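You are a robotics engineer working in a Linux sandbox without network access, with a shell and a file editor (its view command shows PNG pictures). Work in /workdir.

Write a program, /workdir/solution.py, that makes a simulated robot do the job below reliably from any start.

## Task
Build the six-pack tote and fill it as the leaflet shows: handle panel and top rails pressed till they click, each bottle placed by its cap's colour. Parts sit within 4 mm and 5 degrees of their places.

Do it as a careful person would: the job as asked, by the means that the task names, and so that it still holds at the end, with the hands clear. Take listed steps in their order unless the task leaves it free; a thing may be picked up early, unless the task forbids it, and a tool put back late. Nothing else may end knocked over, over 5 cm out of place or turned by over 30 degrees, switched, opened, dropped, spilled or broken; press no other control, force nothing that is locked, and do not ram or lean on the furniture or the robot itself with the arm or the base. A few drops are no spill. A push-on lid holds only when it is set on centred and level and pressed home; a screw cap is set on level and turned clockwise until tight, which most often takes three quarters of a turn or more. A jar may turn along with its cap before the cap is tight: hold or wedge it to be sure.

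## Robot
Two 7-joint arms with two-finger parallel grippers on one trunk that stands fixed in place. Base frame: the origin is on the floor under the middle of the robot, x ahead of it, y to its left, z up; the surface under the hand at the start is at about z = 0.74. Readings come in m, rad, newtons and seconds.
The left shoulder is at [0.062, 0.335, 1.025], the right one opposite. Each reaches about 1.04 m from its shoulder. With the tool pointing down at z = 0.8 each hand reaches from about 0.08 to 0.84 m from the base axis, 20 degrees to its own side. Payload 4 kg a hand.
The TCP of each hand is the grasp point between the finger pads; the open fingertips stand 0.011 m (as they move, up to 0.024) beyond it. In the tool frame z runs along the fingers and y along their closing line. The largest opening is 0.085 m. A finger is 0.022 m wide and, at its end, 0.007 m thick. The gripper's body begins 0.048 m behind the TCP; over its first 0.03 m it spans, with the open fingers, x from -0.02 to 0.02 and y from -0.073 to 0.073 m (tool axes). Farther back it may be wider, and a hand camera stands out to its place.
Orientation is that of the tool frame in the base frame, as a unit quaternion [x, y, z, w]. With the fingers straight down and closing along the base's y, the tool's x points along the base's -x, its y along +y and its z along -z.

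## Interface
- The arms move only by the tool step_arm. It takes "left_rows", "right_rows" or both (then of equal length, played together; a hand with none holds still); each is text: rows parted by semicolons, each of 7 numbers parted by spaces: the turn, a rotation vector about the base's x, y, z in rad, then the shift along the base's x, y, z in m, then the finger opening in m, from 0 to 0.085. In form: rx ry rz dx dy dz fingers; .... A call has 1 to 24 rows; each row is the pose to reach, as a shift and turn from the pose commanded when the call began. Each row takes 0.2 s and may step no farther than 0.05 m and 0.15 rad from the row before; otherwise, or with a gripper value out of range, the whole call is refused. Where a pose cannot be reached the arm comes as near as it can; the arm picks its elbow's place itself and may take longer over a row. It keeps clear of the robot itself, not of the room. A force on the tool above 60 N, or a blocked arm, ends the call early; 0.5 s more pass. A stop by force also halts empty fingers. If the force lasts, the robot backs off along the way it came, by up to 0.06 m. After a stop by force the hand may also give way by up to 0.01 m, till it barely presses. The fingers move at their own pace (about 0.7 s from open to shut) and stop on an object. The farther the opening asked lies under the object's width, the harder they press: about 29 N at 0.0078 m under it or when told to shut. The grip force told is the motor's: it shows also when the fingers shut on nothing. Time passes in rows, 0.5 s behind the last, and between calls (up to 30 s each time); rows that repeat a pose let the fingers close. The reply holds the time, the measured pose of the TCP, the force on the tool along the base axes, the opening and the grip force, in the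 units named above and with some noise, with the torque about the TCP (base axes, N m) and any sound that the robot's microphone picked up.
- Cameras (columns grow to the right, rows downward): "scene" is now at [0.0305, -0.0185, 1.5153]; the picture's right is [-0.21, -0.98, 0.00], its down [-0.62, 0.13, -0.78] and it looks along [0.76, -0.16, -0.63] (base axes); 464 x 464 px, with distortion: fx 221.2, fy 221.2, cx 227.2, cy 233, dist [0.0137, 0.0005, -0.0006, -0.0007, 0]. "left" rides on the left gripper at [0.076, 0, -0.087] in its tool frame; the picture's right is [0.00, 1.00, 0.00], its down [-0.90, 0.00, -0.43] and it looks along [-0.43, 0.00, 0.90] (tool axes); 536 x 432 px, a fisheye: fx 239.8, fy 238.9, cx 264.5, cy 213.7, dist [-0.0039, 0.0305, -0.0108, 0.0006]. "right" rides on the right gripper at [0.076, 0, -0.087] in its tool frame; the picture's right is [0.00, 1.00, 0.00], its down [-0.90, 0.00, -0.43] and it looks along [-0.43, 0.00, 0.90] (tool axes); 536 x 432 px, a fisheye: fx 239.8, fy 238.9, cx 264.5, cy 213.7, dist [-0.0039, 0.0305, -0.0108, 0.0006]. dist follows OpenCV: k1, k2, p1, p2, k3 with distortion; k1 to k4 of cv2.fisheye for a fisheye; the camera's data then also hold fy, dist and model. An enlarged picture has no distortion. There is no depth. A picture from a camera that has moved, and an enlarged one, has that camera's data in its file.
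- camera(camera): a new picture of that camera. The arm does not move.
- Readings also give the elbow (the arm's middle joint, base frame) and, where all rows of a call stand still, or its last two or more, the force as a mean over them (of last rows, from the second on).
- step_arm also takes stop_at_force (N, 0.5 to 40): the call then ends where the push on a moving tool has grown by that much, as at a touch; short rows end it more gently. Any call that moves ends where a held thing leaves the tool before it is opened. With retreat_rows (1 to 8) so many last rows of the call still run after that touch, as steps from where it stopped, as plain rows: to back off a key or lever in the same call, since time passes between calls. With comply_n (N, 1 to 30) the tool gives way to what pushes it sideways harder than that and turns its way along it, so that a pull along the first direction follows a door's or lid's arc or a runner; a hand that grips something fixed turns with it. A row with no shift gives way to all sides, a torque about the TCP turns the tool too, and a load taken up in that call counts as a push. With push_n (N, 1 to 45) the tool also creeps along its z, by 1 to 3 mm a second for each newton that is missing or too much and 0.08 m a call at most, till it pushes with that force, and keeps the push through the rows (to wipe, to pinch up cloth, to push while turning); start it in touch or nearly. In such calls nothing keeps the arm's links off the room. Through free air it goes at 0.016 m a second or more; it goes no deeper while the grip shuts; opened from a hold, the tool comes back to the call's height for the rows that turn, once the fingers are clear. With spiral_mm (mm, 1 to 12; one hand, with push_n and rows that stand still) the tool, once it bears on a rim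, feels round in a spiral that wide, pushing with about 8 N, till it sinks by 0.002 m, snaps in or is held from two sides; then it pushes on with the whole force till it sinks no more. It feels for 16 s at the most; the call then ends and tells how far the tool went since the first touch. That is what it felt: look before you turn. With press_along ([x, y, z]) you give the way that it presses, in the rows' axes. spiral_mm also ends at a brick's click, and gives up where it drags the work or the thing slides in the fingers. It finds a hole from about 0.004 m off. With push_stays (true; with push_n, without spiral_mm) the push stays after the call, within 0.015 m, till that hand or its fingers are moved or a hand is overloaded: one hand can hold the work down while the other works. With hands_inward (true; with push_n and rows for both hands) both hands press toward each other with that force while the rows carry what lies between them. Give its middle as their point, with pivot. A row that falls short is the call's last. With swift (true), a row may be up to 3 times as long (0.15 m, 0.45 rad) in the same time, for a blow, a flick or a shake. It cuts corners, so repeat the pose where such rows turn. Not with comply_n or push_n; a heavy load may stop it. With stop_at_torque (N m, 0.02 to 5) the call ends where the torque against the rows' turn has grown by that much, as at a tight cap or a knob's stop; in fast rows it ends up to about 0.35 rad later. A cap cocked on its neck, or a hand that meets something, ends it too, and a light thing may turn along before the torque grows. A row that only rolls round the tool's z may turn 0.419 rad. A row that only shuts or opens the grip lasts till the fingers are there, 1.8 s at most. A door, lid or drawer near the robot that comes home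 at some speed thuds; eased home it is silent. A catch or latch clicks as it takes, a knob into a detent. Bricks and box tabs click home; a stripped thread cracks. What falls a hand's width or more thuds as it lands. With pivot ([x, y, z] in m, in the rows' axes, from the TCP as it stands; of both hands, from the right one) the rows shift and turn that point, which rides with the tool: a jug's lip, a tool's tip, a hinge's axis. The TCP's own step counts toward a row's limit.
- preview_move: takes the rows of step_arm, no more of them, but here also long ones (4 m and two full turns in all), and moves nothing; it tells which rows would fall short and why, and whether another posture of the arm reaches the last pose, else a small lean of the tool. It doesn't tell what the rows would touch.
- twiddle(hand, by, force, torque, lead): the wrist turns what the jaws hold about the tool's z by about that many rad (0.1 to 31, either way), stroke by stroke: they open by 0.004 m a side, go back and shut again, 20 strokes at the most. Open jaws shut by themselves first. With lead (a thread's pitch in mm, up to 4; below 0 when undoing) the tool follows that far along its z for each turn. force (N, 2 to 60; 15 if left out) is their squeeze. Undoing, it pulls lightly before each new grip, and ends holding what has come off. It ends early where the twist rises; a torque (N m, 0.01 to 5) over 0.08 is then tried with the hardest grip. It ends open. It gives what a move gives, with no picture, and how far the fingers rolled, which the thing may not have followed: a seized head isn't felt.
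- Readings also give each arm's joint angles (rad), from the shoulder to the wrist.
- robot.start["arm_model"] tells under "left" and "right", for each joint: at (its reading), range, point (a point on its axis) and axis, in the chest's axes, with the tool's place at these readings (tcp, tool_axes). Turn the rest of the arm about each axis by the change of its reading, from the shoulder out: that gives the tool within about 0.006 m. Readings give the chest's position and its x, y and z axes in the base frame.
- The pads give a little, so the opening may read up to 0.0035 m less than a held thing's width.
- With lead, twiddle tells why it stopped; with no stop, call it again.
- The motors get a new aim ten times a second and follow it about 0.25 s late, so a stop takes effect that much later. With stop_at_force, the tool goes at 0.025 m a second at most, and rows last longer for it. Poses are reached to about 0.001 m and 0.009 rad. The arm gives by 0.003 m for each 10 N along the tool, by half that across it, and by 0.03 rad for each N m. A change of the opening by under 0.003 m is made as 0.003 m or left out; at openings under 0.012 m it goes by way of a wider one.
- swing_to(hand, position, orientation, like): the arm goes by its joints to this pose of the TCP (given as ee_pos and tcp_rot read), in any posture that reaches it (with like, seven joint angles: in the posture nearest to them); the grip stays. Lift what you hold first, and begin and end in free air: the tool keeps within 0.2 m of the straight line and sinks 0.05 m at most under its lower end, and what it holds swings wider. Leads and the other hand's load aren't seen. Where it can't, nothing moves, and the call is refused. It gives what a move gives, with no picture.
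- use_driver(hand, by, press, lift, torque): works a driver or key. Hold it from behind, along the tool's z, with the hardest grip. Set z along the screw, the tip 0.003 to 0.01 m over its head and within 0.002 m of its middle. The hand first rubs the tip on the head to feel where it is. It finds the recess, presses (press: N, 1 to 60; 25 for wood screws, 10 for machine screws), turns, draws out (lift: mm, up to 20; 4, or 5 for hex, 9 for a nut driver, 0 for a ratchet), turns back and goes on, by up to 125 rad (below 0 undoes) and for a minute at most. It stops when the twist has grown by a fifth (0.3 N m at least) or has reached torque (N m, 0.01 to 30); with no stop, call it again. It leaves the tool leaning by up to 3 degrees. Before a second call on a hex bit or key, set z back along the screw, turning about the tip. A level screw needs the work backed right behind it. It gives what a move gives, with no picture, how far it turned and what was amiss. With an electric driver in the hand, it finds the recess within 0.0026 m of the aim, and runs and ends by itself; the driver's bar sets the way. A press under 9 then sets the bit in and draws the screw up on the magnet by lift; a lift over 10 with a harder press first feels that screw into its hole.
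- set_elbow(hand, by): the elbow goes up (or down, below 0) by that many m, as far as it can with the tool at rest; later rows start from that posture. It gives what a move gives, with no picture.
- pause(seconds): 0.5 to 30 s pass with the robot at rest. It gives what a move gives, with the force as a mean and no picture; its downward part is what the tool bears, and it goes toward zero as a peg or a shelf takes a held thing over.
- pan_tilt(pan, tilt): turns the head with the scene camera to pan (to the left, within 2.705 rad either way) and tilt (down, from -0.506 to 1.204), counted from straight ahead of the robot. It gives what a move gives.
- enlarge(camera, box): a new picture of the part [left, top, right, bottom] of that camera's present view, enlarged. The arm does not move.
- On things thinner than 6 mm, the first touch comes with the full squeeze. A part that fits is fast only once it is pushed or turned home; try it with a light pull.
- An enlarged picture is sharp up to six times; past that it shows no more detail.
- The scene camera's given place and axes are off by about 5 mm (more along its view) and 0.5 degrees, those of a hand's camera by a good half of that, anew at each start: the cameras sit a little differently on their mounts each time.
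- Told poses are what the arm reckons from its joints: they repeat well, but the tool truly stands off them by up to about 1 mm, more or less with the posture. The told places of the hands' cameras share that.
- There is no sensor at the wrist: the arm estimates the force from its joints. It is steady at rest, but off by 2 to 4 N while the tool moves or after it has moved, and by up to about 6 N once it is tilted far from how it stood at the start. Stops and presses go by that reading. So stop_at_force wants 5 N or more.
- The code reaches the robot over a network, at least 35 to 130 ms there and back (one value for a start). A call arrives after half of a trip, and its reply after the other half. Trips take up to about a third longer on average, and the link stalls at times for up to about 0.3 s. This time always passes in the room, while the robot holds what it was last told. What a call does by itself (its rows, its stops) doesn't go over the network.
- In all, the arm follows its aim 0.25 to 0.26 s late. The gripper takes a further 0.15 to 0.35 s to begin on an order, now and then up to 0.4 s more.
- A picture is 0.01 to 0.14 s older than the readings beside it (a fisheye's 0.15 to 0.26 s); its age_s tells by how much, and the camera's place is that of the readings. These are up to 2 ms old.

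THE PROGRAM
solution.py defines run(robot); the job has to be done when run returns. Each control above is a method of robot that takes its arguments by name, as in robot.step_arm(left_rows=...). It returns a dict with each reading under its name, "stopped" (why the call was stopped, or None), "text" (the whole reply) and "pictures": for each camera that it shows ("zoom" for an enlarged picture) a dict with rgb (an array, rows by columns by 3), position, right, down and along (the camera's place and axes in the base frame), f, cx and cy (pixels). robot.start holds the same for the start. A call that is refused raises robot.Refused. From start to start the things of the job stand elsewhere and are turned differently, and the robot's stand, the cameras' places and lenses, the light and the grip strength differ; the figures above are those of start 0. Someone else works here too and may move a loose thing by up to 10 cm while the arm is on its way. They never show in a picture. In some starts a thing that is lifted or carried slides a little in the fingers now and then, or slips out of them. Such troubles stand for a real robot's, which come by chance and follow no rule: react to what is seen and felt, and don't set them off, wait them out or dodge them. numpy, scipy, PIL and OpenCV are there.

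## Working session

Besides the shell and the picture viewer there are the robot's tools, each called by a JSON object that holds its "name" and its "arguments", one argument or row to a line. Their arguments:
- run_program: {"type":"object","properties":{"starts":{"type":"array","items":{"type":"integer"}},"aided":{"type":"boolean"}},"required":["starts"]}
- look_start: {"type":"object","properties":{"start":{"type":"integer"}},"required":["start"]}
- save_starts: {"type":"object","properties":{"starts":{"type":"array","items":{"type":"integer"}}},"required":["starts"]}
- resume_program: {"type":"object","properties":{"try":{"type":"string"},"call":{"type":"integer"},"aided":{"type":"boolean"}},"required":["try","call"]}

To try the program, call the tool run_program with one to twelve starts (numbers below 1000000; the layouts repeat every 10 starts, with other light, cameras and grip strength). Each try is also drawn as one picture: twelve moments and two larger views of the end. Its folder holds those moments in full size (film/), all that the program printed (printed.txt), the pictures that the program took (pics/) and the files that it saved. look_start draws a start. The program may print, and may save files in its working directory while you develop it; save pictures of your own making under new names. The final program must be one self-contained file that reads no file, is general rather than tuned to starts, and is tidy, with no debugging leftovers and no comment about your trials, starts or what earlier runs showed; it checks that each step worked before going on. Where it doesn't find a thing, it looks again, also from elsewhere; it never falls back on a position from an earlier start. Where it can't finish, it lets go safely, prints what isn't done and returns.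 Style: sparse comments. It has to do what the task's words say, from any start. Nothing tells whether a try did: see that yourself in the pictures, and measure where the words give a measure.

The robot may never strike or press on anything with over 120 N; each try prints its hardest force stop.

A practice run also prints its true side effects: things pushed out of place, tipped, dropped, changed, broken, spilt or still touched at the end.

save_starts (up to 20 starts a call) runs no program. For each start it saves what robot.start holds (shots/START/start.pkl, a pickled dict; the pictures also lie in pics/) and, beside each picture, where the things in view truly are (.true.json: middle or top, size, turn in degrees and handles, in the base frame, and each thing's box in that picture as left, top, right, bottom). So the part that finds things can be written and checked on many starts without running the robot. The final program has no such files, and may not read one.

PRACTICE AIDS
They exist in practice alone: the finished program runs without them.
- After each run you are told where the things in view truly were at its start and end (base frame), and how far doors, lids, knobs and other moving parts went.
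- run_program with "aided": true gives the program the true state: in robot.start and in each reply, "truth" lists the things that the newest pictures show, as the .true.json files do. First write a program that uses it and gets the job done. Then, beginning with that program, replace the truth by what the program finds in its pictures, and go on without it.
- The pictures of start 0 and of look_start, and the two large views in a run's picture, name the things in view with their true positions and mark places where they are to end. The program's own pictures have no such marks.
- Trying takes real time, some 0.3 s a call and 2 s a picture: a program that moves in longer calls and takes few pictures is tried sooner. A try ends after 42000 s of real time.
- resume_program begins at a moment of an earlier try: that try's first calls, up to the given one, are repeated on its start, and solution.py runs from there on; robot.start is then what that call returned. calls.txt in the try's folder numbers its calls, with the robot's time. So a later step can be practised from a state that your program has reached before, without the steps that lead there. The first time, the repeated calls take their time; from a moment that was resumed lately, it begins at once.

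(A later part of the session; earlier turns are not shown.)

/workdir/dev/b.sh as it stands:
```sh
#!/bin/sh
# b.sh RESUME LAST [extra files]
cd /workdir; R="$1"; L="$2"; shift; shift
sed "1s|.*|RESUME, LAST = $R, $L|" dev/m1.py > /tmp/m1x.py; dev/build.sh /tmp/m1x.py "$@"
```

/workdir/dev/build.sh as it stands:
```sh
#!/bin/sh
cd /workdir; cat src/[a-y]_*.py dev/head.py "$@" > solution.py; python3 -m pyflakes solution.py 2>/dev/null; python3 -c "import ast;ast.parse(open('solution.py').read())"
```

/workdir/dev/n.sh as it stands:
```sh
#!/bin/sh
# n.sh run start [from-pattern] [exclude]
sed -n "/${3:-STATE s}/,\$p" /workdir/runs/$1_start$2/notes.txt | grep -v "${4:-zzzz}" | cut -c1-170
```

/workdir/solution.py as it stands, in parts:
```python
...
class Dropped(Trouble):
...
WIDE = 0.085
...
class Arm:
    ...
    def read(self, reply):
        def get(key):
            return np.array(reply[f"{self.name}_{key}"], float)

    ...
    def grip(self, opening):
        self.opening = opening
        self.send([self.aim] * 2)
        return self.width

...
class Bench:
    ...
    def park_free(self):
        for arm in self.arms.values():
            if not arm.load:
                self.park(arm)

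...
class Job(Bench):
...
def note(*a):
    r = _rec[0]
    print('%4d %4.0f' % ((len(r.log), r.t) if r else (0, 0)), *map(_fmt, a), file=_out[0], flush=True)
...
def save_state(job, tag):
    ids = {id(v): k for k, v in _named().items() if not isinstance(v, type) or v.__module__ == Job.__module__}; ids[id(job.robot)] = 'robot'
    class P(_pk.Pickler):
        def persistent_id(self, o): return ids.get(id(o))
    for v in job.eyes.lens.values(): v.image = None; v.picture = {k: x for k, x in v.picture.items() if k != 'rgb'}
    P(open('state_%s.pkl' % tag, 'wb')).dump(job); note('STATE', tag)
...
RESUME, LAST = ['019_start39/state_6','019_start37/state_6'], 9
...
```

```bash
cd /workdir; grep -H -B2 "left the tool\|DROP\|slipped" runs/0{07,11,19,20}_*/notes.txt | cut -c1-190 | sed 's/runs.//;s/.notes.txt//' | head -50
```

```text
019_start30- 151  262 approach end panel 0.91 0.94 [-0.09 -1.32  0.18  0.11 -0.03 -0.  ]
019_start30- 154  267 took 12.10 33.60 [-0.33 -0.6  -0.72 -0.25 -0.13 -0.45]
019_start30: 157  272 STOP in row 6 (left hand): the held thing left the tool; the commanded p
019_start30- 157  272 TEXT heard: thud, thud
019_start30: 157  272 DROP end panel [612.1 -27.7 908.0|0.12 0.08 5.17] 0.00
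019_start30: 160  272 AGAIN the end panel has slipped out of the fingers
019_start30: 160  272 TROUBLE the end panel has slipped out of the fingers
--
019_start32- 176  302 approach divider 0.98 0.99 [-0.49 -0.59  0.07  0.12  0.04 -0.  ]
019_start32- 179  308 took 6.00 30.10 [-0.02  0.42 -0.61  0.05 -0.23  0.1 ]
019_start32: 182  314 STOP in row 10 (left hand): the held thing left the tool; the commanded 
019_start32- 182  314 TEXT heard: thud
019_start32: 182  314 DROP divider [609.0 -156.4 906.1|0.26 0.10 -5.53] 0.00
019_start32: 185  314 AGAIN the divider has slipped out of the fingers
019_start32: 185  314 TROUBLE the divider has slipped out of the fingers
--
019_start33-  55   94 approach top rail 0.98 0.98 [-1.07  1.44 -0.13 -0.   -0.01  0.01]
019_start33-  58   99 took 18.00 36.70 [ 0.32 -0.15 -0.38  0.19  0.13  0.12]
019_start33:  60  103 STOP in row 9 (right hand): the held thing left the tool; the commanded 
019_start33:  60  103 DROP top rail [570.1 -327.2 766.8|-0.01 -0.01 75.16] 0.00
019_start33:  63  103 AGAIN the top rail has slipped out of the fingers
019_start33:  63  103 TROUBLE the top rail has slipped out of the fingers
--
019_start38-  58   96 approach top rail 0.99 0.99 [ 1.19 -5.18  0.02 -0.01 -0.01  0.  ]
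019_start38-  61  101 took 18.00 35.60 [-0.04  0.43 -0.48 -0.15  0.01  0.02]
019_start38:  62  102 STOP in row 5 (right hand): the held thing left the tool; the commanded 
019_start38:  62  102 DROP top rail [586.3 -194.3 770.8|-0.01 -0.01 74.01] 0.00
019_start38:  65  102 AGAIN the top rail has slipped out of the fingers
019_start38:  65  102 TROUBLE the top rail has slipped out of the fingersgrep: runs/007_*/notes.txt: No such file or directory
```

```bash
cd /workdir; cat > dev/inj.py <<'EOF'
# lets parts go on the way, to practise getting them back
INJ = dict(rows=None, picks=0, at=None)
_send, _take = Arm.send, Job.take
def send(self, poses, **options):
    if self.load and INJ['rows'] is not None:
        k = INJ['rows']; INJ['rows'] -= len(poses)
        if k < len(poses) and not options:
            INJ['rows'] = None; k = max(k, 0)
            poses = (list(poses) + [poses[-1]] * 3)[:k + 3]
            rows = [[*Rotation.from_matrix(T[:3, :3] @ self.aim[:3, :3].T).as_rotvec(), *(T[:3, 3] - self.aim[:3, 3]), 0 if i < k else min(self.held_width + 0.008, WIDE)] for i, T in enumerate(poses)]
            self.read(self.robot.step_arm(**{self.name + "_rows": "; ".join(" ".join(f"{x:.5f}" for x in row) for row in rows[:24])}))
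            self.aim = self.T; thing, self.load = self.load, None
            self.grip(0); self.load = thing
            note('LET', thing.name, thing.T); raise Dropped(self)
    return _send(self, poses, **options)
def take(self, thing, plan):
    if INJ['at'] is None:
        s = self.robot.start; p = next(iter(s['pictures'].values()))
        INJ['rng'] = rng = np.random.default_rng(int(p['f'] * 1e4) + SALT)
        a = int(rng.integers(*FIRST)); INJ['at'] = [a, a + int(rng.integers(1, 4))]; note('INJECT', INJ['at'])
    if not thing.fallen:
        INJ['picks'] += 1
        if INJ['picks'] in INJ['at']: INJ['rows'] = int(INJ['rng'].integers(4, 26))
    return _take(self, thing, plan)
Arm.send, Job.take = send, take
_lose = Job.lose
def lose(self, thing):
    _lose(self, thing); INJ['n'] = INJ.get('n', 0) + 1
_review = Job.review
def review(self):
    if self.lost:
        self.park_free(); INJ['n'] = INJ.get('n', 0) + 1; save_state(self, 'l%d' % INJ['n'])
    n = len(self.lost); _review(self)
    if n: save_state(self, 't%d' % INJ['n'])
Job.review = review
def before_step(job):
    global LAST
    if INJ['at'] and INJ['picks'] + 1 >= INJ['at'][1] and not any(t.fallen for t in job.things): LAST = min(LAST, job.done + 1)
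SALT, FIRST = 0, (1, 5)
EOF
dev/b.sh None 99 dev/inj.py; tail -5 solution.py
```

```text
Job.review = review
def before_step(job):
    global LAST
    if INJ['at'] and INJ['picks'] + 1 >= INJ['at'][1] and not any(t.fallen for t in job.things): LAST = min(LAST, job.done + 1)
SALT, FIRST = 0, (1, 5)
```

{"name": "run_program", "arguments": {
  "starts": [50,51,52,53,54,55,56,57]
}}

```text
start 50: the program ran to its end; ended at 1612 s after 409 calls; force stops 0; side effects: tote handle on the floor; tote bottle on the floor; tote end is still touched; picture: runs/022_start50/film.png
truly, at the start (base frame, m): tote floor middle [0.705, -0.185, 0.748], turned -93.0 degrees; end panel middle [0.626, 0.095, 0.806], turned -79.0 degrees; cross divider middle [0.641, 0.02, 0.787], turned 11.0 degrees; end panel middle [0.618, 0.132, 0.806], turned -79.0 degrees; cross divider middle [0.633, 0.057, 0.787], turned 11.0 degrees; plain slat middle [0.75, -0.377, 0.762], turned 5.0 degrees; plain slat middle [0.753, -0.411, 0.762], turned 5.0 degrees; name slat middle [0.756, -0.445, 0.762], turned 5.0 degrees; name slat middle [0.759, -0.479, 0.762], turned 5.0 degrees; plain slat middle [0.762, -0.513, 0.762], turned 5.0 degrees; plain slat middle [0.765, -0.547, 0.762], turned 5.0 degrees; yellow-capped bottle middle [0.605, 0.323, 0.853], turned -170.0 degrees; red-capped bottle middle [0.695, 0.334, 0.853], turned -82.0 degrees; blue-capped bottle middle [0.883, 0.147, 0.853], turned 87.0 degrees; yellow-capped bottle middle [0.715, -0.686, 0.853], turned -84.0 degrees; red-capped bottle middle [0.828, -0.679, 0.853], turned 117.0 degrees
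truly, at the end (base frame, m): tote floor middle [0.611, -0.178, 0.748], turned -92.0 degrees; end panel middle [0.41, 0.607, 1.093], turned 125.0 degrees; cross divider middle [0.638, 0.191, 0.787], turned 117.0 degrees; end panel middle [0.537, 0.14, 0.806], turned 27.0 degrees; cross divider middle [0.605, 0.174, 0.787], turned 117.0 degrees; plain slat middle [0.75, -0.377, 0.762], turned 5.0 degrees; plain slat middle [0.753, -0.411, 0.762], turned 5.0 degrees; name slat middle [0.756, -0.445, 0.762], turned 5.0 degrees; name slat middle [0.759, -0.479, 0.762], turned 5.0 degrees; plain slat middle [0.762, -0.513, 0.762], turned 5.0 degrees; plain slat middle [0.765, -0.547, 0.762], turned 5.0 degrees; yellow-capped bottle middle [0.413, 0.392, 0.031], turned -90.0 degrees; red-capped bottle middle [0.695, 0.334, 0.853], turned -82.0 degrees; blue-capped bottle middle [0.883, 0.147, 0.853], turned 87.0 degrees; yellow-capped bottle middle [0.715, -0.686, 0.853], turned -84.0 degrees; red-capped bottle middle [0.828, -0.679, 0.853], turned 117.0 degrees
Trouble('the end panel is not to be seen')

start 51: the program ran to its end; ended at 645 s after 354 calls; force stops 0; side effects: none; picture: runs/022_start51/film.png
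truly, at the start (base frame, m): tote floor middle [0.719, -0.164, 0.748], turned -85.0 degrees; end panel middle [0.69, 0.112, 0.806], turned -78.0 degrees; cross divider middle [0.705, 0.038, 0.787], turned 12.0 degrees; end panel middle [0.682, 0.15, 0.806], turned -78.0 degrees; cross divider middle [0.697, 0.075, 0.787], turned 12.0 degrees; plain slat middle [0.622, -0.354, 0.762], turned 20.0 degrees; plain slat middle [0.634, -0.386, 0.762], turned 20.0 degrees; name slat middle [0.646, -0.418, 0.762], turned 20.0 degrees; name slat middle [0.658, -0.45, 0.762], turned 20.0 degrees; plain slat middle [0.669, -0.481, 0.762], turned 20.0 degrees; plain slat middle [0.681, -0.513, 0.762], turned 20.0 degrees; yellow-capped bottle middle [0.569, 0.321, 0.853], turned -101.0 degrees; red-capped bottle middle [0.689, 0.312, 0.853], turned -66.0 degrees; blue-capped bottle middle [0.895, 0.359, 0.853], turned 170.0 degrees; yellow-capped bottle middle [0.664, -0.603, 0.853], turned 84.0 degrees; red-capped bottle middle [0.862, -0.667, 0.853], turned 110.0 degrees
truly, at the end (base frame, m): tote floor middle [0.618, -0.167, 0.748], turned -85.0 degrees; end panel middle [0.608, -0.06, 0.804], turned 95.0 degrees; cross divider middle [0.705, 0.038, 0.787], turned 12.0 degrees; end panel middle [0.682, 0.15, 0.806], turned -78.0 degrees; cross divider middle [0.697, 0.075, 0.787], turned 12.0 degrees; plain slat middle [0.622, -0.354, 0.762], turned 20.0 degrees; plain slat middle [0.634, -0.386, 0.762], turned 20.0 degrees; name slat middle [0.646, -0.418, 0.762], turned 20.0 degrees; name slat middle [0.658, -0.45, 0.762], turned 20.0 degrees; plain slat middle [0.669, -0.481, 0.762], turned 20.0 degrees; plain slat middle [0.681, -0.513, 0.762], turned 20.0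 degrees; yellow-capped bottle middle [0.569, 0.321, 0.853], turned -101.0 degrees; red-capped bottle middle [0.689, 0.312, 0.853], turned -66.0 degrees; blue-capped bottle middle [0.895, 0.359, 0.853], turned 170.0 degrees; yellow-capped bottle middle [0.664, -0.603, 0.853], turned 84.0 degrees; red-capped bottle middle [0.862, -0.667, 0.853], turned 110.0 degrees

start 52: the program ran to its end; ended at 1783 s after 518 calls; force stops 0; side effects: none; picture: runs/022_start52/film.png
truly, at the start (base frame, m): tote floor middle [0.709, -0.131, 0.748], turned -96.0 degrees; end panel middle [0.661, 0.135, 0.806], turned -91.0 degrees; cross divider middle [0.659, 0.059, 0.787], turned -1.0 degrees; end panel middle [0.662, 0.173, 0.806], turned -91.0 degrees; cross divider middle [0.66, 0.097, 0.787], turned -1.0 degrees; plain slat middle [0.664, -0.353, 0.762], turned 27.0 degrees; plain slat middle [0.679, -0.384, 0.762], turned 27.0 degrees; name slat middle [0.694, -0.414, 0.762], turned 27.0 degrees; name slat middle [0.71, -0.444, 0.762], turned 27.0 degrees; plain slat middle [0.725, -0.475, 0.762], turned 27.0 degrees; plain slat middle [0.74, -0.505, 0.762], turned 27.0 degrees; yellow-capped bottle middle [0.6, 0.298, 0.853], turned -28.0 degrees; red-capped bottle middle [0.761, 0.382, 0.853], turned -63.0 degrees; blue-capped bottle middle [0.921, 0.286, 0.853], turned -67.0 degrees; yellow-capped bottle middle [0.74, -0.607, 0.853], turned 91.0 degrees; red-capped bottle middle [0.942, -0.589, 0.853], turned 135.0 degrees
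truly, at the end (base frame, m): tote floor middle [0.622, -0.122, 0.748], turned -96.0 degrees; end panel middle [0.632, -0.015, 0.804], turned 84.0 degrees; cross divider middle [0.658, 0.059, 0.787], turned -1.0 degrees; end panel middle [0.61, -0.23, 0.804], turned -96.0 degrees; cross divider middle [0.659, 0.097, 0.787], turned -2.0 degrees; plain slat middle [0.664, -0.353, 0.762], turned 27.0 degrees; plain slat middle [0.679, -0.384, 0.762], turned 27.0 degrees; name slat middle [0.694, -0.414, 0.762], turned 27.0 degrees; name slat middle [0.71, -0.444, 0.762], turned 27.0 degrees; plain slat middle [0.725, -0.475, 0.762], turned 27.0 degrees; plain slat middle [0.74, -0.505, 0.762], turned 27.0 degrees; yellow-capped bottle middle [0.6, 0.298, 0.853], turned -28.0 degrees; red-capped bottle middle [0.761, 0.382, 0.853], turned -63.0 degrees; blue-capped bottle middle [0.921, 0.286, 0.853], turned -67.0 degrees; yellow-capped bottle middle [0.74, -0.607, 0.853], turned 91.0 degrees; red-capped bottle middle [0.942, -0.589, 0.853], turned 135.0 degrees
Trouble('the divider is not to be seen')

start 53: the program ran to its end; ended at 403 s after 216 calls; force stops 0; side effects: none; picture: runs/022_start53/film.png
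truly, at the start (base frame, m): tote floor middle [0.72, -0.15, 0.748], turned -90.0 degrees; end panel middle [0.656, 0.132, 0.806], turned -102.0 degrees; cross divider middle [0.641, 0.058, 0.787], turned -12.0 degrees; end panel middle [0.664, 0.17, 0.806], turned -102.0 degrees; cross divider middle [0.648, 0.095, 0.787], turned -12.0 degrees; plain slat middle [0.736, -0.332, 0.762], turned 17.0 degrees; plain slat middle [0.747, -0.365, 0.762], turned 17.0 degrees; name slat middle [0.757, -0.397, 0.762], turned 17.0 degrees; name slat middle [0.767, -0.429, 0.762], turned 17.0 degrees; plain slat middle [0.777, -0.462, 0.762], turned 17.0 degrees; plain slat middle [0.787, -0.494, 0.762], turned 17.0 degrees; yellow-capped bottle middle [0.615, 0.392, 0.853], turned -91.0 degrees; red-capped bottle middle [0.695, 0.297, 0.853], turned -102.0 degrees; blue-capped bottle middle [0.864, 0.395, 0.853], turned 6.0 degrees; yellow-capped bottle middle [0.663, -0.592, 0.853], turned 15.0 degrees; red-capped bottle middle [0.862, -0.641, 0.853], turned -166.0 degrees
truly, at the end (base frame, m): tote floor middle [0.612, -0.143, 0.748], turned -91.0 degrees; end panel middle [0.615, -0.035, 0.804], turned 89.0 degrees; cross divider middle [0.641, 0.058, 0.787], turned -12.0 degrees; end panel middle [0.663, 0.17, 0.806], turned -102.0 degrees; cross divider middle [0.648, 0.095, 0.787], turned -12.0 degrees; plain slat middle [0.736, -0.332, 0.762], turned 17.0 degrees; plain slat middle [0.747, -0.365, 0.762], turned 17.0 degrees; name slat middle [0.757, -0.397, 0.762], turned 17.0 degrees; name slat middle [0.767, -0.429, 0.762], turned 17.0 degrees; plain slat middle [0.777, -0.462, 0.762], turned 17.0 degrees; plain slat middle [0.787, -0.494, 0.762], turned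 17.0 degrees; yellow-capped bottle middle [0.615, 0.392, 0.853], turned -91.0 degrees; red-capped bottle middle [0.695, 0.297, 0.853], turned -102.0 degrees; blue-capped bottle middle [0.864, 0.395, 0.853], turned 6.0 degrees; yellow-capped bottle middle [0.663, -0.592, 0.853], turned 15.0 degrees; red-capped bottle middle [0.862, -0.641, 0.853], turned -166.0 degrees

start 54: the program ran to its end; ended at 558 s after 296 calls; force stops 0; side effects: none; picture: runs/022_start54/film.png
truly, at the start (base frame, m): tote floor middle [0.74, -0.194, 0.748], turned -94.0 degrees; end panel middle [0.619, 0.063, 0.806], turned -92.0 degrees; cross divider middle [0.617, -0.013, 0.787], turned -2.0 degrees; end panel middle [0.62, 0.101, 0.806], turned -92.0 degrees; cross divider middle [0.618, 0.025, 0.787], turned -2.0 degrees; plain slat middle [0.692, -0.356, 0.762], turned 2.0 degrees; plain slat middle [0.693, -0.39, 0.762], turned 2.0 degrees; name slat middle [0.694, -0.424, 0.762], turned 2.0 degrees; name slat middle [0.695, -0.458, 0.762], turned 2.0 degrees; plain slat middle [0.696, -0.492, 0.762], turned 2.0 degrees; plain slat middle [0.697, -0.526, 0.762], turned 2.0 degrees; yellow-capped bottle middle [0.595, 0.276, 0.853], turned -117.0 degrees; red-capped bottle middle [0.689, 0.307, 0.853], turned -100.0 degrees; blue-capped bottle middle [0.804, 0.237, 0.853], turned 63.0 degrees; yellow-capped bottle middle [0.621, -0.591, 0.853], turned -89.0 degrees; red-capped bottle middle [0.904, -0.666, 0.853], turned 40.0 degrees
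truly, at the end (base frame, m): tote floor middle [0.614, -0.184, 0.748], turned -94.0 degrees; end panel middle [0.622, -0.076, 0.804], turned 86.0 degrees; cross divider middle [0.617, -0.012, 0.787], turned -2.0 degrees; end panel middle [0.606, -0.292, 0.804], turned -94.0 degrees; cross divider middle [0.612, -0.055, 0.779], turned -4.0 degrees; plain slat middle [0.692, -0.356, 0.762], turned 2.0 degrees; plain slat middle [0.693, -0.39, 0.762], turned 2.0 degrees; name slat middle [0.694, -0.424, 0.762], turned 2.0 degrees; name slat middle [0.695, -0.458, 0.762], turned 2.0 degrees; plain slat middle [0.696, -0.492, 0.762], turned 2.0 degrees; plain slat middle [0.697, -0.526, 0.762], turned 2.0 degrees; yellow-capped bottle middle [0.595, 0.276, 0.853], turned -117.0 degrees; red-capped bottle middle [0.689, 0.307, 0.853], turned -100.0 degrees; blue-capped bottle middle [0.804, 0.237, 0.853], turned 63.0 degrees; yellow-capped bottle middle [0.621, -0.591, 0.853], turned -89.0 degrees; red-capped bottle middle [0.904, -0.666, 0.853], turned 40.0 degrees
Trouble('the divider lies where no hand gets at it')

start 55: the program ran to its end; ended at 552 s after 314 calls; force stops 0; side effects: none; picture: runs/022_start55/film.png
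truly, at the start (base frame, m): tote floor middle [0.712, -0.169, 0.748], turned -91.0 degrees; end panel middle [0.714, 0.12, 0.806], turned -87.0 degrees; cross divider middle [0.718, 0.045, 0.787], turned 3.0 degrees; end panel middle [0.711, 0.158, 0.806], turned -87.0 degrees; cross divider middle [0.716, 0.083, 0.787], turned 3.0 degrees; plain slat middle [0.668, -0.367, 0.762], turned 16.0 degrees; plain slat middle [0.677, -0.399, 0.762], turned 16.0 degrees; name slat middle [0.686, -0.432, 0.762], turned 16.0 degrees; name slat middle [0.695, -0.465, 0.762], turned 16.0 degrees; plain slat middle [0.704, -0.498, 0.762], turned 16.0 degrees; plain slat middle [0.714, -0.53, 0.762], turned 16.0 degrees; yellow-capped bottle middle [0.568, 0.308, 0.853], turned 148.0 degrees; red-capped bottle middle [0.752, 0.312, 0.853], turned 154.0 degrees; blue-capped bottle middle [0.902, 0.304, 0.853], turned -15.0 degrees; yellow-capped bottle middle [0.707, -0.638, 0.853], turned -70.0 degrees; red-capped bottle middle [0.89, -0.6, 0.853], turned -133.0 degrees
truly, at the end (base frame, m): tote floor middle [0.619, -0.139, 0.748], turned -90.0 degrees; end panel middle [0.62, -0.031, 0.804], turned 90.0 degrees; cross divider middle [0.718, 0.045, 0.787], turned 3.0 degrees; end panel middle [0.711, 0.158, 0.806], turned -87.0 degrees; cross divider middle [0.716, 0.083, 0.787], turned 3.0 degrees; plain slat middle [0.668, -0.367, 0.762], turned 16.0 degrees; plain slat middle [0.677, -0.399, 0.762], turned 16.0 degrees; name slat middle [0.686, -0.432, 0.762], turned 16.0 degrees; name slat middle [0.695, -0.465, 0.762], turned 16.0 degrees; plain slat middle [0.704, -0.498, 0.762], turned 16.0 degrees; plain slat middle [0.714, -0.53, 0.762], turned 16.0 degrees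; yellow-capped bottle middle [0.568, 0.308, 0.853], turned 148.0 degrees; red-capped bottle middle [0.752, 0.312, 0.853], turned 154.0 degrees; blue-capped bottle middle [0.902, 0.304, 0.853], turned -15.0 degrees; yellow-capped bottle middle [0.707, -0.638, 0.853], turned -70.0 degrees; red-capped bottle middle [0.89, -0.6, 0.853], turned -133.0 degrees

start 56: the program ran to its end; ended at 1729 s after 511 calls; force stops 0; side effects: none; picture: runs/022_start56/film.png
truly, at the start (base frame, m): tote floor middle [0.733, -0.151, 0.748], turned -90.0 degrees; end panel middle [0.72, 0.088, 0.806], turned -93.0 degrees; cross divider middle [0.716, 0.012, 0.787], turned -3.0 degrees; end panel middle [0.722, 0.126, 0.806], turned -93.0 degrees; cross divider middle [0.718, 0.05, 0.787], turned -3.0 degrees; plain slat middle [0.723, -0.31, 0.762], turned 1.0 degrees; plain slat middle [0.723, -0.344, 0.762], turned 1.0 degrees; name slat middle [0.724, -0.378, 0.762], turned 1.0 degrees; name slat middle [0.724, -0.412, 0.762], turned 1.0 degrees; plain slat middle [0.725, -0.446, 0.762], turned 1.0 degrees; plain slat middle [0.725, -0.48, 0.762], turned 1.0 degrees; yellow-capped bottle middle [0.602, 0.361, 0.853], turned -152.0 degrees; red-capped bottle middle [0.713, 0.269, 0.853], turned 153.0 degrees; blue-capped bottle middle [0.949, 0.232, 0.853], turned -177.0 degrees; yellow-capped bottle middle [0.685, -0.607, 0.853], turned -58.0 degrees; red-capped bottle middle [0.89, -0.555, 0.853], turned 22.0 degrees
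truly, at the end (base frame, m): tote floor middle [0.616, -0.151, 0.748], turned -90.0 degrees; end panel middle [0.72, 0.088, 0.806], turned -93.0 degrees; cross divider middle [0.716, 0.012, 0.787], turned -3.0 degrees; end panel middle [0.722, 0.126, 0.806], turned -93.0 degrees; cross divider middle [0.718, 0.05, 0.787], turned -3.0 degrees; plain slat middle [0.723, -0.31, 0.762], turned 1.0 degrees; plain slat middle [0.723, -0.344, 0.762], turned 1.0 degrees; name slat middle [0.724, -0.378, 0.762], turned 1.0 degrees; name slat middle [0.724, -0.412, 0.762], turned 1.0 degrees; plain slat middle [0.725, -0.446, 0.762], turned 1.0 degrees; plain slat middle [0.725, -0.48, 0.762], turned 1.0 degrees; yellow-capped bottle middle [0.602, 0.361, 0.853], turned -152.0 degrees; red-capped bottle middle [0.713, 0.269, 0.853], turned 153.0 degrees; blue-capped bottle middle [0.949, 0.232, 0.853], turned -177.0 degrees; yellow-capped bottle middle [0.685, -0.607, 0.853], turned -58.0 degrees; red-capped bottle middle [0.89, -0.555, 0.853], turned 22.0 degrees
Trouble('the end panel is not to be seen')

start 57: the program ran to its end; ended at 1495 s after 397 calls; force stops 0; side effects: none; picture: runs/022_start57/film.png
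truly, at the start (base frame, m): tote floor middle [0.747, -0.148, 0.748], turned -95.0 degrees; end panel middle [0.674, 0.111, 0.806], turned -75.0 degrees; cross divider middle [0.693, 0.037, 0.787], turned 15.0 degrees; end panel middle [0.664, 0.148, 0.806], turned -75.0 degrees; cross divider middle [0.683, 0.074, 0.787], turned 15.0 degrees; plain slat middle [0.794, -0.349, 0.762], turned -21.0 degrees; plain slat middle [0.782, -0.381, 0.762], turned -21.0 degrees; name slat middle [0.77, -0.413, 0.762], turned -21.0 degrees; name slat middle [0.758, -0.445, 0.762], turned -21.0 degrees; plain slat middle [0.746, -0.477, 0.762], turned -21.0 degrees; plain slat middle [0.733, -0.508, 0.762], turned -21.0 degrees; yellow-capped bottle middle [0.614, 0.316, 0.853], turned 98.0 degrees; red-capped bottle middle [0.7, 0.289, 0.853], turned -102.0 degrees; blue-capped bottle middle [0.909, 0.249, 0.853], turned -120.0 degrees; yellow-capped bottle middle [0.708, -0.612, 0.853], turned -80.0 degrees; red-capped bottle middle [0.938, -0.55, 0.853], turned -44.0 degrees
truly, at the end (base frame, m): tote floor middle [0.616, -0.139, 0.748], turned -96.0 degrees; end panel middle [0.672, 0.105, 0.817], turned -68.0 degrees; cross divider middle [0.693, 0.037, 0.787], turned 15.0 degrees; end panel middle [0.664, 0.148, 0.806], turned -75.0 degrees; cross divider middle [0.683, 0.074, 0.787], turned 15.0 degrees; plain slat middle [0.794, -0.349, 0.762], turned -21.0 degrees; plain slat middle [0.782, -0.381, 0.762], turned -21.0 degrees; name slat middle [0.77, -0.413, 0.762], turned -21.0 degrees; name slat middle [0.758, -0.445, 0.762], turned -21.0 degrees; plain slat middle [0.746, -0.477, 0.762], turned -21.0 degrees; plain slat middle [0.733, -0.508, 0.762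], turned -21.0 degrees; yellow-capped bottle middle [0.614, 0.316, 0.853], turned 98.0 degrees; red-capped bottle middle [0.7, 0.289, 0.853], turned -102.0 degrees; blue-capped bottle middle [0.909, 0.249, 0.853], turned -120.0 degrees; yellow-capped bottle middle [0.708, -0.612, 0.853], turned -80.0 degrees; red-capped bottle middle [0.938, -0.55, 0.853], turned -44.0 degrees
Trouble('the end panel is not to be seen')
```

```bash
cd /workdir; for s in 51 53 55; do echo == $s; dev/n.sh 022 $s INJECT "sight\|took\|thread\|down\|seat\|watch\|CHECK" | cut -c1-150; done
```

```text
== 51
  54   87 INJECT [1, 4]
  58  100 approach top rail 1.00 1.00 [-0.32  1.21  0.14 -0.    0.01 -0.01]
  71  121 approach floor 1.00 1.00 [-0.75 -0.29  0.02 -0.    0.01 -0.01]
  81  142 pushed floor [615.8 -156.5 756.0|0.00 0.00 4.75] [618.3 -167.4 755.8|0.00 0.03 4.71]
  81  142 work place [618.3 -159.4 755.8|0.00 0.00 4.71]
  86  152 approach top rail 0.07 0.07 [-0.  0.  0.  0.  0. -0.]
  90  157 AGAIN the top rail was not where it had been
  90  157 work place [618.3 -159.4 755.8|0.00 0.00 4.71]
  94  165 approach top rail 1.00 1.00 [ 0.    0.48 -0.   -0.    0.    0.41]
 101  182 pushed top rail [760.1 -111.8 740.3|0.00 0.00 77.38] [763.7 -104.5 740.3|-0.00 0.00 77.16]
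 106  190 approach top rail 0.99 0.99 [-0.33  0.67  0.07 -0.   -0.01  0.14]
 111  198 LET top rail [763.0 -104.6 759.1|-0.00 -0.01 77.30]
 111  198 AGAIN the top rail has slipped out of the fingers
 113  204 STATE l1
 123  225 match top rail 0.97 253 [130.  67.] [764.3 -104.5 746.4|0.24 0.05 77.86]
 123  225 TRACKED top rail [764.3 -104.5 740.4|0.24 0.05 77.86] [105.16]
 124  225 STATE t1
 124  225 work place [618.4 -159.5 755.8|0.00 0.00 4.71]
 131  243 approach top rail 1.00 1.00 [ 0.52 -1.48 -0.07 -0.   -0.   -0.05]
 151  276 approach top rail 0.99 0.99 [ 0.5  -0.18 -0.06 -0.    0.01  0.04]
 166  302 approach top rail 0.99 0.99 [-0.62 -1.07 -0.04 -0.   -0.01  0.12]
 171  310 LET top rail [765.9 -105.6 760.0|-0.16 -0.03 77.95]
 171  310 AGAIN the top rail has slipped out of the fingers
 173  316 STATE l2
 183  340 match top rail 0.93 202 [98. 72.] [764.3 -104.7 747.1|179.80 0.02 78.11]
 183  340 TRACKED top rail [764.3 -104.7 753.1|179.80 0.02 78.11] [104.66]
 184  340 STATE t2
 184  340 work place [618.4 -159.4 755.8|0.00 0.00 4.71]
 189  356 approach top rail 1.00 1.00 [-0.15 -0.95 -0.03 -0.    0.02 -0.24]
 208  387 approach top rail 0.99 0.99 [ 0.98 -1.79  0.06 -0.   -0.   -0.16]
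 232  436 approach top rail 0.99 0.99 [-0.47  1.59 -0.05  0.   -0.    0.1 ]
 250  466 approach top rail 0.99 0.99 [-0.08  0.27  0.07  0.   -0.    0.07]
 267  495 approach top rail 0.99 0.99 [ 0.17  0.17  0.09  0.   -0.   -0.01]
 284  525 approach top rail 0.99 0.99 [-0.81 -0.18 -0.05 -0.   -0.    0.06]
 290  537 STOP in row 10 (right hand): the force on the tool changed by as much as
 299  552 approach top rail 0.98 0.98 [-0.13 -0.15  0.05 -0.   -0.01 -0.1 ]
 308  566 STATE 0
 310  571 PLAN end panel left 0.02 [690.9 111.8 844.3|179.99 0.02 11.42] [609.6 -59.8 841.7|-179.99 -0.05 -175.29]
 315  580 approach end panel 0.94 0.98 [-0.89 -0.    0.29 -0.08 -0.04 -0.02]
 350  631 STATE 1
 353  645 DONE
== 53
  54   90 INJECT [1, 3]
  58  102 approach top rail 0.99 0.99 [-0.21 -0.35  0.02 -0.    0.01 -0.05]
  63  111 LET top rail [570.0 -141.0 771.0|-0.07 -0.09 74.88]
  63  111 AGAIN the top rail has slipped out of the fingers
  65  117 STATE l1
  78  146 match top rail 0.90 253 [115.  66.] [567.7 -140.9 748.1|-1.24 0.03 77.28]
  78  146 TRACKED top rail [567.8 -140.9 742.1|-1.24 0.03 77.28] [115.1]
  80  146 STATE t1
  80  146 work place [624.0 -134.8 756.3|0.00 0.00 0.05]
  86  164 approach top rail 0.98 0.98 [-0.08 -1.39  0.01 -0.    0.01 -0.02]
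  92  178 STOP in row 10 (right hand): the force on the tool changed by as much as
 101  188 approach floor 1.00 1.00 [-1.04 -0.61 -0.01 -0.    0.02 -0.03]
 107  202 pushed floor [624.0 -134.8 756.3|0.00 0.00 0.05] [627.9 -144.1 756.2|0.01 0.02 -0.37]
 107  202 work place [611.9 -144.1 756.2|0.00 0.00 -0.37]
 112  210 approach floor 1.00 1.00 [-0.83 -0.86 -0.   -0.01  0.03 -0.04]
 118  221 pushed floor [611.9 -144.1 756.2|0.00 0.00 -0.37] [612.5 -143.7 756.1|0.01 0.02 -0.74]
 118  221 work place [612.5 -143.7 756.1|0.01 0.02 -0.74]
 122  229 approach top rail 0.98 0.98 [ 0.67 -1.35  0.01  0.    0.   -0.01]
 129  247 pushed top rail [788.4 -162.7 740.4|0.00 0.00 -37.69] [787.6 -162.1 740.4|0.00 0.01 -38.22]
 135  256 approach top rail 0.96 0.96 [ 0.17 -0.46 -0.    0.   -0.01 -0.07]
 140  264 LET top rail [787.1 -162.6 770.8|0.11 0.04 -38.27]
 140  264 AGAIN the top rail has slipped out of the fingers
 142  270 STATE l2
 153  295 match top rail 0.90 181 [82. 45.] [808.5 -135.5 747.4|-179.98 -0.16 139.94]
 153  295 TRACKED top rail [808.5 -135.5 753.4|-179.98 -0.16 139.94] [95.66]
 155  295 STATE t2
 155  295 work place [612.5 -143.6 756.1|0.01 0.03 -0.74]
 161  313 approach top rail 0.86 0.86 [-0.59  0.31  0.04 -0.    0.   -0.12]
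 170  328 STATE 0
 173  333 PLAN end panel left -0.05 [655.5 131.8 844.5|-179.95 -0.00 -11.40] [614.0 -35.7 842.1|179.99 -0.03 179.26]
 179  344 approach end panel 0.95 0.97 [ 0.48 -0.03  0.13  0.17 -0.03 -0.05]
 212  389 STATE 1
 215  403 DONE
== 55
  53   84 INJECT [2, 4]
  57   98 approach top rail 1.00 1.00 [-0.47  1.01  0.02 -0.    0.01 -0.04]
  76  131 approach top rail 0.98 0.98 [ 0.61 -0.12 -0.04 -0.    0.01  0.  ]
  96  163 approach top rail 0.99 0.99 [-0.01 -1.31 -0.02 -0.    0.   -0.02]
 101  170 LET top rail [548.2 151.1 759.0|-0.00 0.01 85.95]
 101  170 AGAIN the top rail has slipped out of the fingers
 105  179 STATE l1
 115  201 match top rail 0.93 262 [127.  77.] [547.9 151.4 746.5|-0.39 -0.50 86.92]
 115  201 TRACKED top rail [547.9 151.4 740.5|-0.39 -0.50 86.92] [104.77]
 116  201 STATE t1
 116  201 work place [616.6 -145.1 755.4|0.00 0.00 -0.64]
 120  214 approach floor 1.00 1.00 [-0.45  0.67 -0.01 -0.   -0.01  0.03]
 128  229 pushed floor [616.6 -145.1 755.4|0.00 0.00 -0.64] [619.5 -162.7 755.1|-0.01 0.01 -0.56]
 128  229 work place [619.5 -138.7 755.1|0.00 0.00 -0.56]
 132  237 approach floor 1.00 1.00 [-0.51  0.01  0.09 -0.02  0.   -0.09]
 138  248 pushed floor [619.5 -138.7 755.1|0.00 0.00 -0.56] [619.9 -139.1 755.2|-0.01 0.00 -0.57]
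 138  248 work place [619.9 -139.1 755.2|-0.01 0.00 -0.57]
 143  257 approach top rail 0.98 0.98 [-0.32  0.03  0.04 -0.   -0.01  0.11]
 148  265 LET top rail [891.2 -226.7 769.7|-0.00 -0.01 58.81]
 148  265 AGAIN the top rail has slipped out of the fingers
 150  272 STATE l2
 160  294 match top rail 0.97 219 [114.  62.] [889.8 -228.0 747.3|-178.86 0.00 -120.95]
 160  294 TRACKED top rail [889.7 -227.9 753.3|-178.86 0.00 -120.95] [102.36]
 161  294 STATE t2
 161  294 work place [619.8 -139.3 755.3|-0.02 0.00 -0.58]
 168  314 approach top rail 0.97 0.97 [-0.52  0.01  0.05 -0.01 -0.   -0.36]
 187  346 approach top rail 0.98 0.98 [-0.2  -0.2  -0.02 -0.    0.    0.01]
 207  378 approach top rail 0.99 0.99 [ 0.27 -1.    0.19 -0.   -0.01  0.05]
 226  409 approach top rail 0.99 0.99 [ 0.14 -0.32  0.02 -0.    0.    0.01]
 245  440 approach top rail 0.99 0.99 [ 0.25 -0.69  0.04 -0.   -0.   -0.03]
 262  468 approach top rail 0.99 0.99 [-1.19  0.54  0.1   0.    0.01  0.06]
 272  485 STATE 0
 274  489 PLAN end panel left 0.38 [700.6 119.8 851.9|179.99 -0.01 3.40] [634.9 -31.4 849.3|-179.98 -0.00 179.42]
 279  497 approach end panel 0.94 0.98 [-0.81 -0.45  0.24  0.04 -0.05 -0.1 ]
 310  539 STATE 1
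 313  552 DONE
```

```bash
cd /workdir; for s in 50 52 54 56 57; do echo == $s; dev/n.sh 022 $s "LET\|DROP" "sight\|took\|thread\|down\|seat\|watch\|CHECK\|approach top\|work place\|pushed\|approach floor" | cut -c1-140 | head -22; done
```

```text
== 50
 120  202 LET end panel [624.4 93.6 777.0|-0.07 -0.15 11.44]
 120  202 AGAIN the end panel has slipped out of the fingers
 124  212 TEXT heard: thud, thud
 125  213 STATE l1
 135  235 match end panel 0.33 271 [ -69. -124.  -67. -131.  -61. -105.  -67.  -88.  -32.  -48.  -32.  -71.] [558.3 206.6 837.8|-115.93 -60.
 142  269 match end panel 0.09 289 [-242. -105. -216. -127. -193. -147. -145. -201. -222. -122. -218. -140.] [551.9 176.0 1039.7|71.17 -65.6
 149  316 match end panel 0.27 779 [-317. -399. -382. -317. -346. -213. -432. -165. -360. -160. -334. -183.] [573.1 205.8 815.4|-47.46 -55.8
 149  316 AGAIN the end panel is not to be seen
 149  316 STATE l2
 154  344 TEXT heard: thud
 159  358 match end panel 0.36 509 [ -65. -121.  -57.  -77. -116.  -81. -129.  -47.  -43.  -91.  -50.  -60.] [488.7 133.9 938.2|93.51 49.68 
 169  402 match end panel 0.34 671 [-268. -131. -171. -199. -163. -214. -111. -285. -225.  -80. -194. -105.] [489.5 158.7 858.2|-136.94 -28.
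 178  450 match end panel 0.22 504 [-114. -204. -113. -231. -414. -158. -302. -249. -392. -161. -324. -196.] [516.3 157.5 1031.3|146.11 -46.
 178  450 AGAIN the end panel is not to be seen
 178  450 STATE l3
 188  491 match end panel 0.41 299 [-77. -19. -56. -34. -40. -73. -32. -84. -40. -76. -47. -82.] [491.6 139.2 871.0|-103.02 -33.81 27.58]
 196  528 match end panel 0.39 752 [ -97. -167.  -55. -203.  -65. -188.  -70. -179. -192.  -61. -191. -116.] [508.8 154.9 845.2|-94.97 50.09
 203  575 match end panel 0.37 1155 [-313. -130. -265. -172. -413. -156. -350. -261. -391. -107. -356. -186.] [504.5 153.0 850.6|-95.09 53.1
 203  575 AGAIN the end panel is not to be seen
 203  575 STATE l4
 213  616 match end panel 0.46 314 [ -47.  -98.  -26. -112.  -17.  -41.    3.  -47.  -38.  -85.  -48.  -80.] [507.0 153.9 849.0|-94.96 49.32
 220  649 match end panel 0.38 671 [-183. -112. -178. -107.  -75. -196.  -91. -162.  -92. -193.  -89. -213.] [499.7 151.2 849.0|-98.26 41.73
== 52
 176  309 LET end panel [644.0 39.9 859.8|0.07 0.10 -2.85]
 176  309 AGAIN the end panel has slipped out of the fingers
 179  317 STATE l1
 181  317 still end panel 0.91 283
 192  346 match end panel 0.91 278 [127.  51.  47.  73.  29.  40.  32.  39.  45.  52. 126.  59.] [629.3 103.7 817.0|6.40 -0.18 -1.51]
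 192  346 TRACKED end panel [629.6 108.9 770.6|6.40 -0.18 -1.51] [58.45]
 193  346 STATE t1
 194  346 DIRECT left -0.47
 202  365 match end panel 0.96 131 [66. 42. 43. 55.] [629.1 103.8 817.3|6.48 -0.15 -1.48]
 202  365 approach end panel 0.96 0.96 [-0.24  0.18  0.2   0.08  0.03  0.03]
 208  374 match end panel 0.91 119 [55. 41. 42. 57.] [628.9 103.7 896.4|6.46 0.06 -1.82]
 208  374 gauge [-0.4  -0.2  -0.76 -0.01  0.14 -0.37]
 236  408 STATE 2
 240  420 PLAN divider left -0.43 [649.4 97.9 820.4|-179.97 -14.12 -1.48] [607.4 -155.8 818.0|-179.95 -14.10 -6.05]
 245  428 approach divider 0.96 0.97 [-0.34 -0.36  0.13  0.27 -0.02 -0.07]
 251  439 LET divider [659.1 98.3 896.3|0.32 -0.25 -1.66]
 251  439 AGAIN the divider has slipped out of the fingers
 253  446 STATE l2
 255  446 still end panel 0.92 283
 255  446 still end panel 0.94 281
 263  467 match divider 0.51 119 [7. 1. 1. 2. 4. 2. 6. 2. 5. 3. 5. 5.] [970.2 -153.7 843.3|-19.55 -28.51 170.08]
 270  504 match divider 0.47 188 [ -6.  -4. -47. -28.  -8.   3. -34. -42. -42. -37. -45. -52.] [1024.7 -92.7 963.0|-108.71 -38.47 -176.81]
== 54
 125  227 LET end panel [608.1 61.6 835.7|0.24 0.39 -9.16]
 125  227 AGAIN the end panel has slipped out of the fingers
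 129  236 STATE l1
 139  256 match end panel 0.90 317 [ 81.  79.  72. 142.  32.  22.  21.  20.   1.  -4.  10.  -6.] [617.1 60.1 814.8|0.17 -0.26 -8.02]
 139  256 TRACKED end panel [617.3 60.2 768.0|0.17 -0.26 -8.02] [53.08]
 140  256 STATE t1
 141  256 DIRECT left -0.31
 146  272 match end panel 0.91 205 [95. 58. 55. 62.] [615.9 59.8 816.1|0.50 -0.16 -8.16]
 146  272 approach end panel 0.91 0.91 [-1.25 -0.22  1.34  0.33  0.09 -0.14]
 152  280 match end panel 0.93 153 [73. 41. 33. 54.] [616.7 59.2 845.4|0.85 -0.35 -8.40]
 152  280 gauge [ 0.74  0.68 -0.11  0.23 -0.19 -0.24]
 181  320 STATE 1
 186  335 PLAN end panel left 1.66 [534.7 102.4 853.3|-179.86 -39.96 -1.55] [522.4 -286.1 851.0|179.99 -39.98 -4.13]
 191  345 approach end panel 0.94 0.94 [ 0.88  1.1  -0.1  -0.   -0.01  0.2 ]
 219  388 STOP in row 6 (left hand): the force on the tool changed by as much as w
 244  406 STATE 2
 248  417 PLAN divider right -0.71 [627.8 25.3 817.5|-179.91 0.02 -1.20] [621.0 -219.1 815.3|179.96 0.05 -4.05]
 253  425 approach divider 0.95 0.94 [-0.6  -0.68  0.15  0.08  0.06 -0.15]
 260  437 TEXT heard: thud
 261  438 LET divider [615.1 -46.4 894.8|0.06 -0.03 -2.38]
 261  438 AGAIN the divider has slipped out of the fingers
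 263  444 STATE l2
== 56
 153  271 LET top rail [811.5 -62.9 759.1|-0.02 -0.10 -106.19]
 153  271 AGAIN the top rail has slipped out of the fingers
 155  277 STATE l1
 165  298 match top rail 0.74 199 [58.] [811.2 -62.1 748.4|154.61 -0.30 73.53]
 165  298 TRACKED top rail [808.7 -61.4 753.8|154.61 -0.30 73.53] [100.88]
 167  298 STATE t1
 169  298 options []
 169  298 DRAG right [-20. -90.   0.] [807.4 -63.5 780.1|-180.00 -30.00 60.00]
 173  322 match top rail 0.66 172 [35.] [810.1 -61.9 749.3|-27.88 -0.11 73.27]
 179  338 STATE l2
 189  360 match top rail 0.94 243 [120.  61.] [797.5 -142.1 746.9|0.71 -0.19 73.63]
 189  360 TRACKED top rail [797.4 -142.0 740.9|0.71 -0.19 73.63] [109.2]
 191  360 STATE t2
 191  360 DIRECT right -0.19
 217  413 LET top rail [803.3 -173.8 765.4|-0.07 -0.19 39.47]
 217  413 AGAIN the top rail has slipped out of the fingers
 219  419 STATE l3
 229  442 match top rail 0.99 178 [96. 54.] [803.6 -153.6 748.1|179.45 -0.02 -151.45]
 229  442 TRACKED top rail [803.6 -153.6 754.1|179.45 -0.02 -151.45] [100.6]
 231  442 STATE t3
 231  442 STATE 0
 233  442 PLAN end panel left 0.91 [734.7 87.8 853.9|-179.93 -7.03 -2.95] [602.0 -42.4 851.6|179.97 -6.98 179.98]
== 57
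 126  237 LET end panel [671.1 103.9 848.4|-0.15 0.05 21.76]
 126  237 AGAIN the end panel has slipped out of the fingers
 131  248 STATE l1
 141  270 match end panel 0.87 42 [ -5. -15.  -5.  -7.   5.   9.  15.   5. -11. -11. -19. -11.] [1023.4 -2.1 931.6|-171.41 28.18 1.67]
 148  302 match end panel 0.77 78 [-18.  -9. -17. -13.  18.  -2.   4.  25.  22.   2.  13.   6.] [1002.7 -42.4 893.1|-78.96 -30.38 176.46]
 155  345 match end panel 0.35 82 [-71. -41. -60. -45. -64. -22. -53. -41. -41. -73. -54. -65.] [1070.2 -158.0 946.6|50.14 -5.27 -91.68]
 155  345 AGAIN the end panel is not to be seen
 155  345 STATE l2
 165  382 match end panel 0.87 38 [  6.   6.   5.   2.  -2.  -4.  -6.  14. -15.  -4. -20.  -5.] [1007.9 47.5 907.8|-115.17 -27.15 -174.55]
 172  416 match end panel 0.56 978 [106.  24.  91.  36.   8.  10.  -2.   1.   3.  20.   5.  17.] [641.7 99.7 844.1|-32.44 81.21 -7.08]
 179  460 match end panel 0.44 443 [-16. -78. -22. -56. -78. -37. -82. -34.  -3. -47. -22. -65.] [975.2 -266.8 824.6|145.69 -37.62 142.06]
 179  460 AGAIN the end panel is not to be seen
 179  460 STATE l3
 190  500 match end panel 0.61 87 [ 5.  9.  2. -0.  4. 12.  2. 10.  9. 14.  6.  9.] [986.2 -228.1 860.8|-46.12 37.34 -22.51]
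 198  535 match end panel 0.66 123 [  1.  26.  -0.  18.  11.   9.  17.  13. -17. -35. -12. -14.] [978.4 -259.3 846.9|139.23 -22.73 145.66]
 205  577 match end panel 0.39 99 [-34. -16. -30. -27. -36. -60. -47. -32. -13.  -9. -11. -18.] [1063.7 -160.0 954.2|-74.58 5.63 81.39]
 205  577 AGAIN the end panel is not to be seen
 205  577 STATE l4
 215  614 match end panel 0.56 181 [ 3.  5.  4.  2. -5. 15. 12.  2.  5. 11.  3.  4.] [980.7 -230.7 851.8|-132.88 -40.56 147.32]
 222  647 match end panel 0.76 68 [  6.   2.  -1.  -0.  -5.  -7.  -3.   1.  -0. -17.  -3.   5.] [1008.9 -34.7 905.2|-123.53 30.62 -3.95]
 229  690 match end panel 0.40 98 [-56. -50. -58. -37. -10.  -6. -11.  -9. -14. -11.  -9. -12.] [1057.1 -168.6 955.3|56.41 -13.52 -106.66]
 229  690 AGAIN the end panel is not to be seen
```

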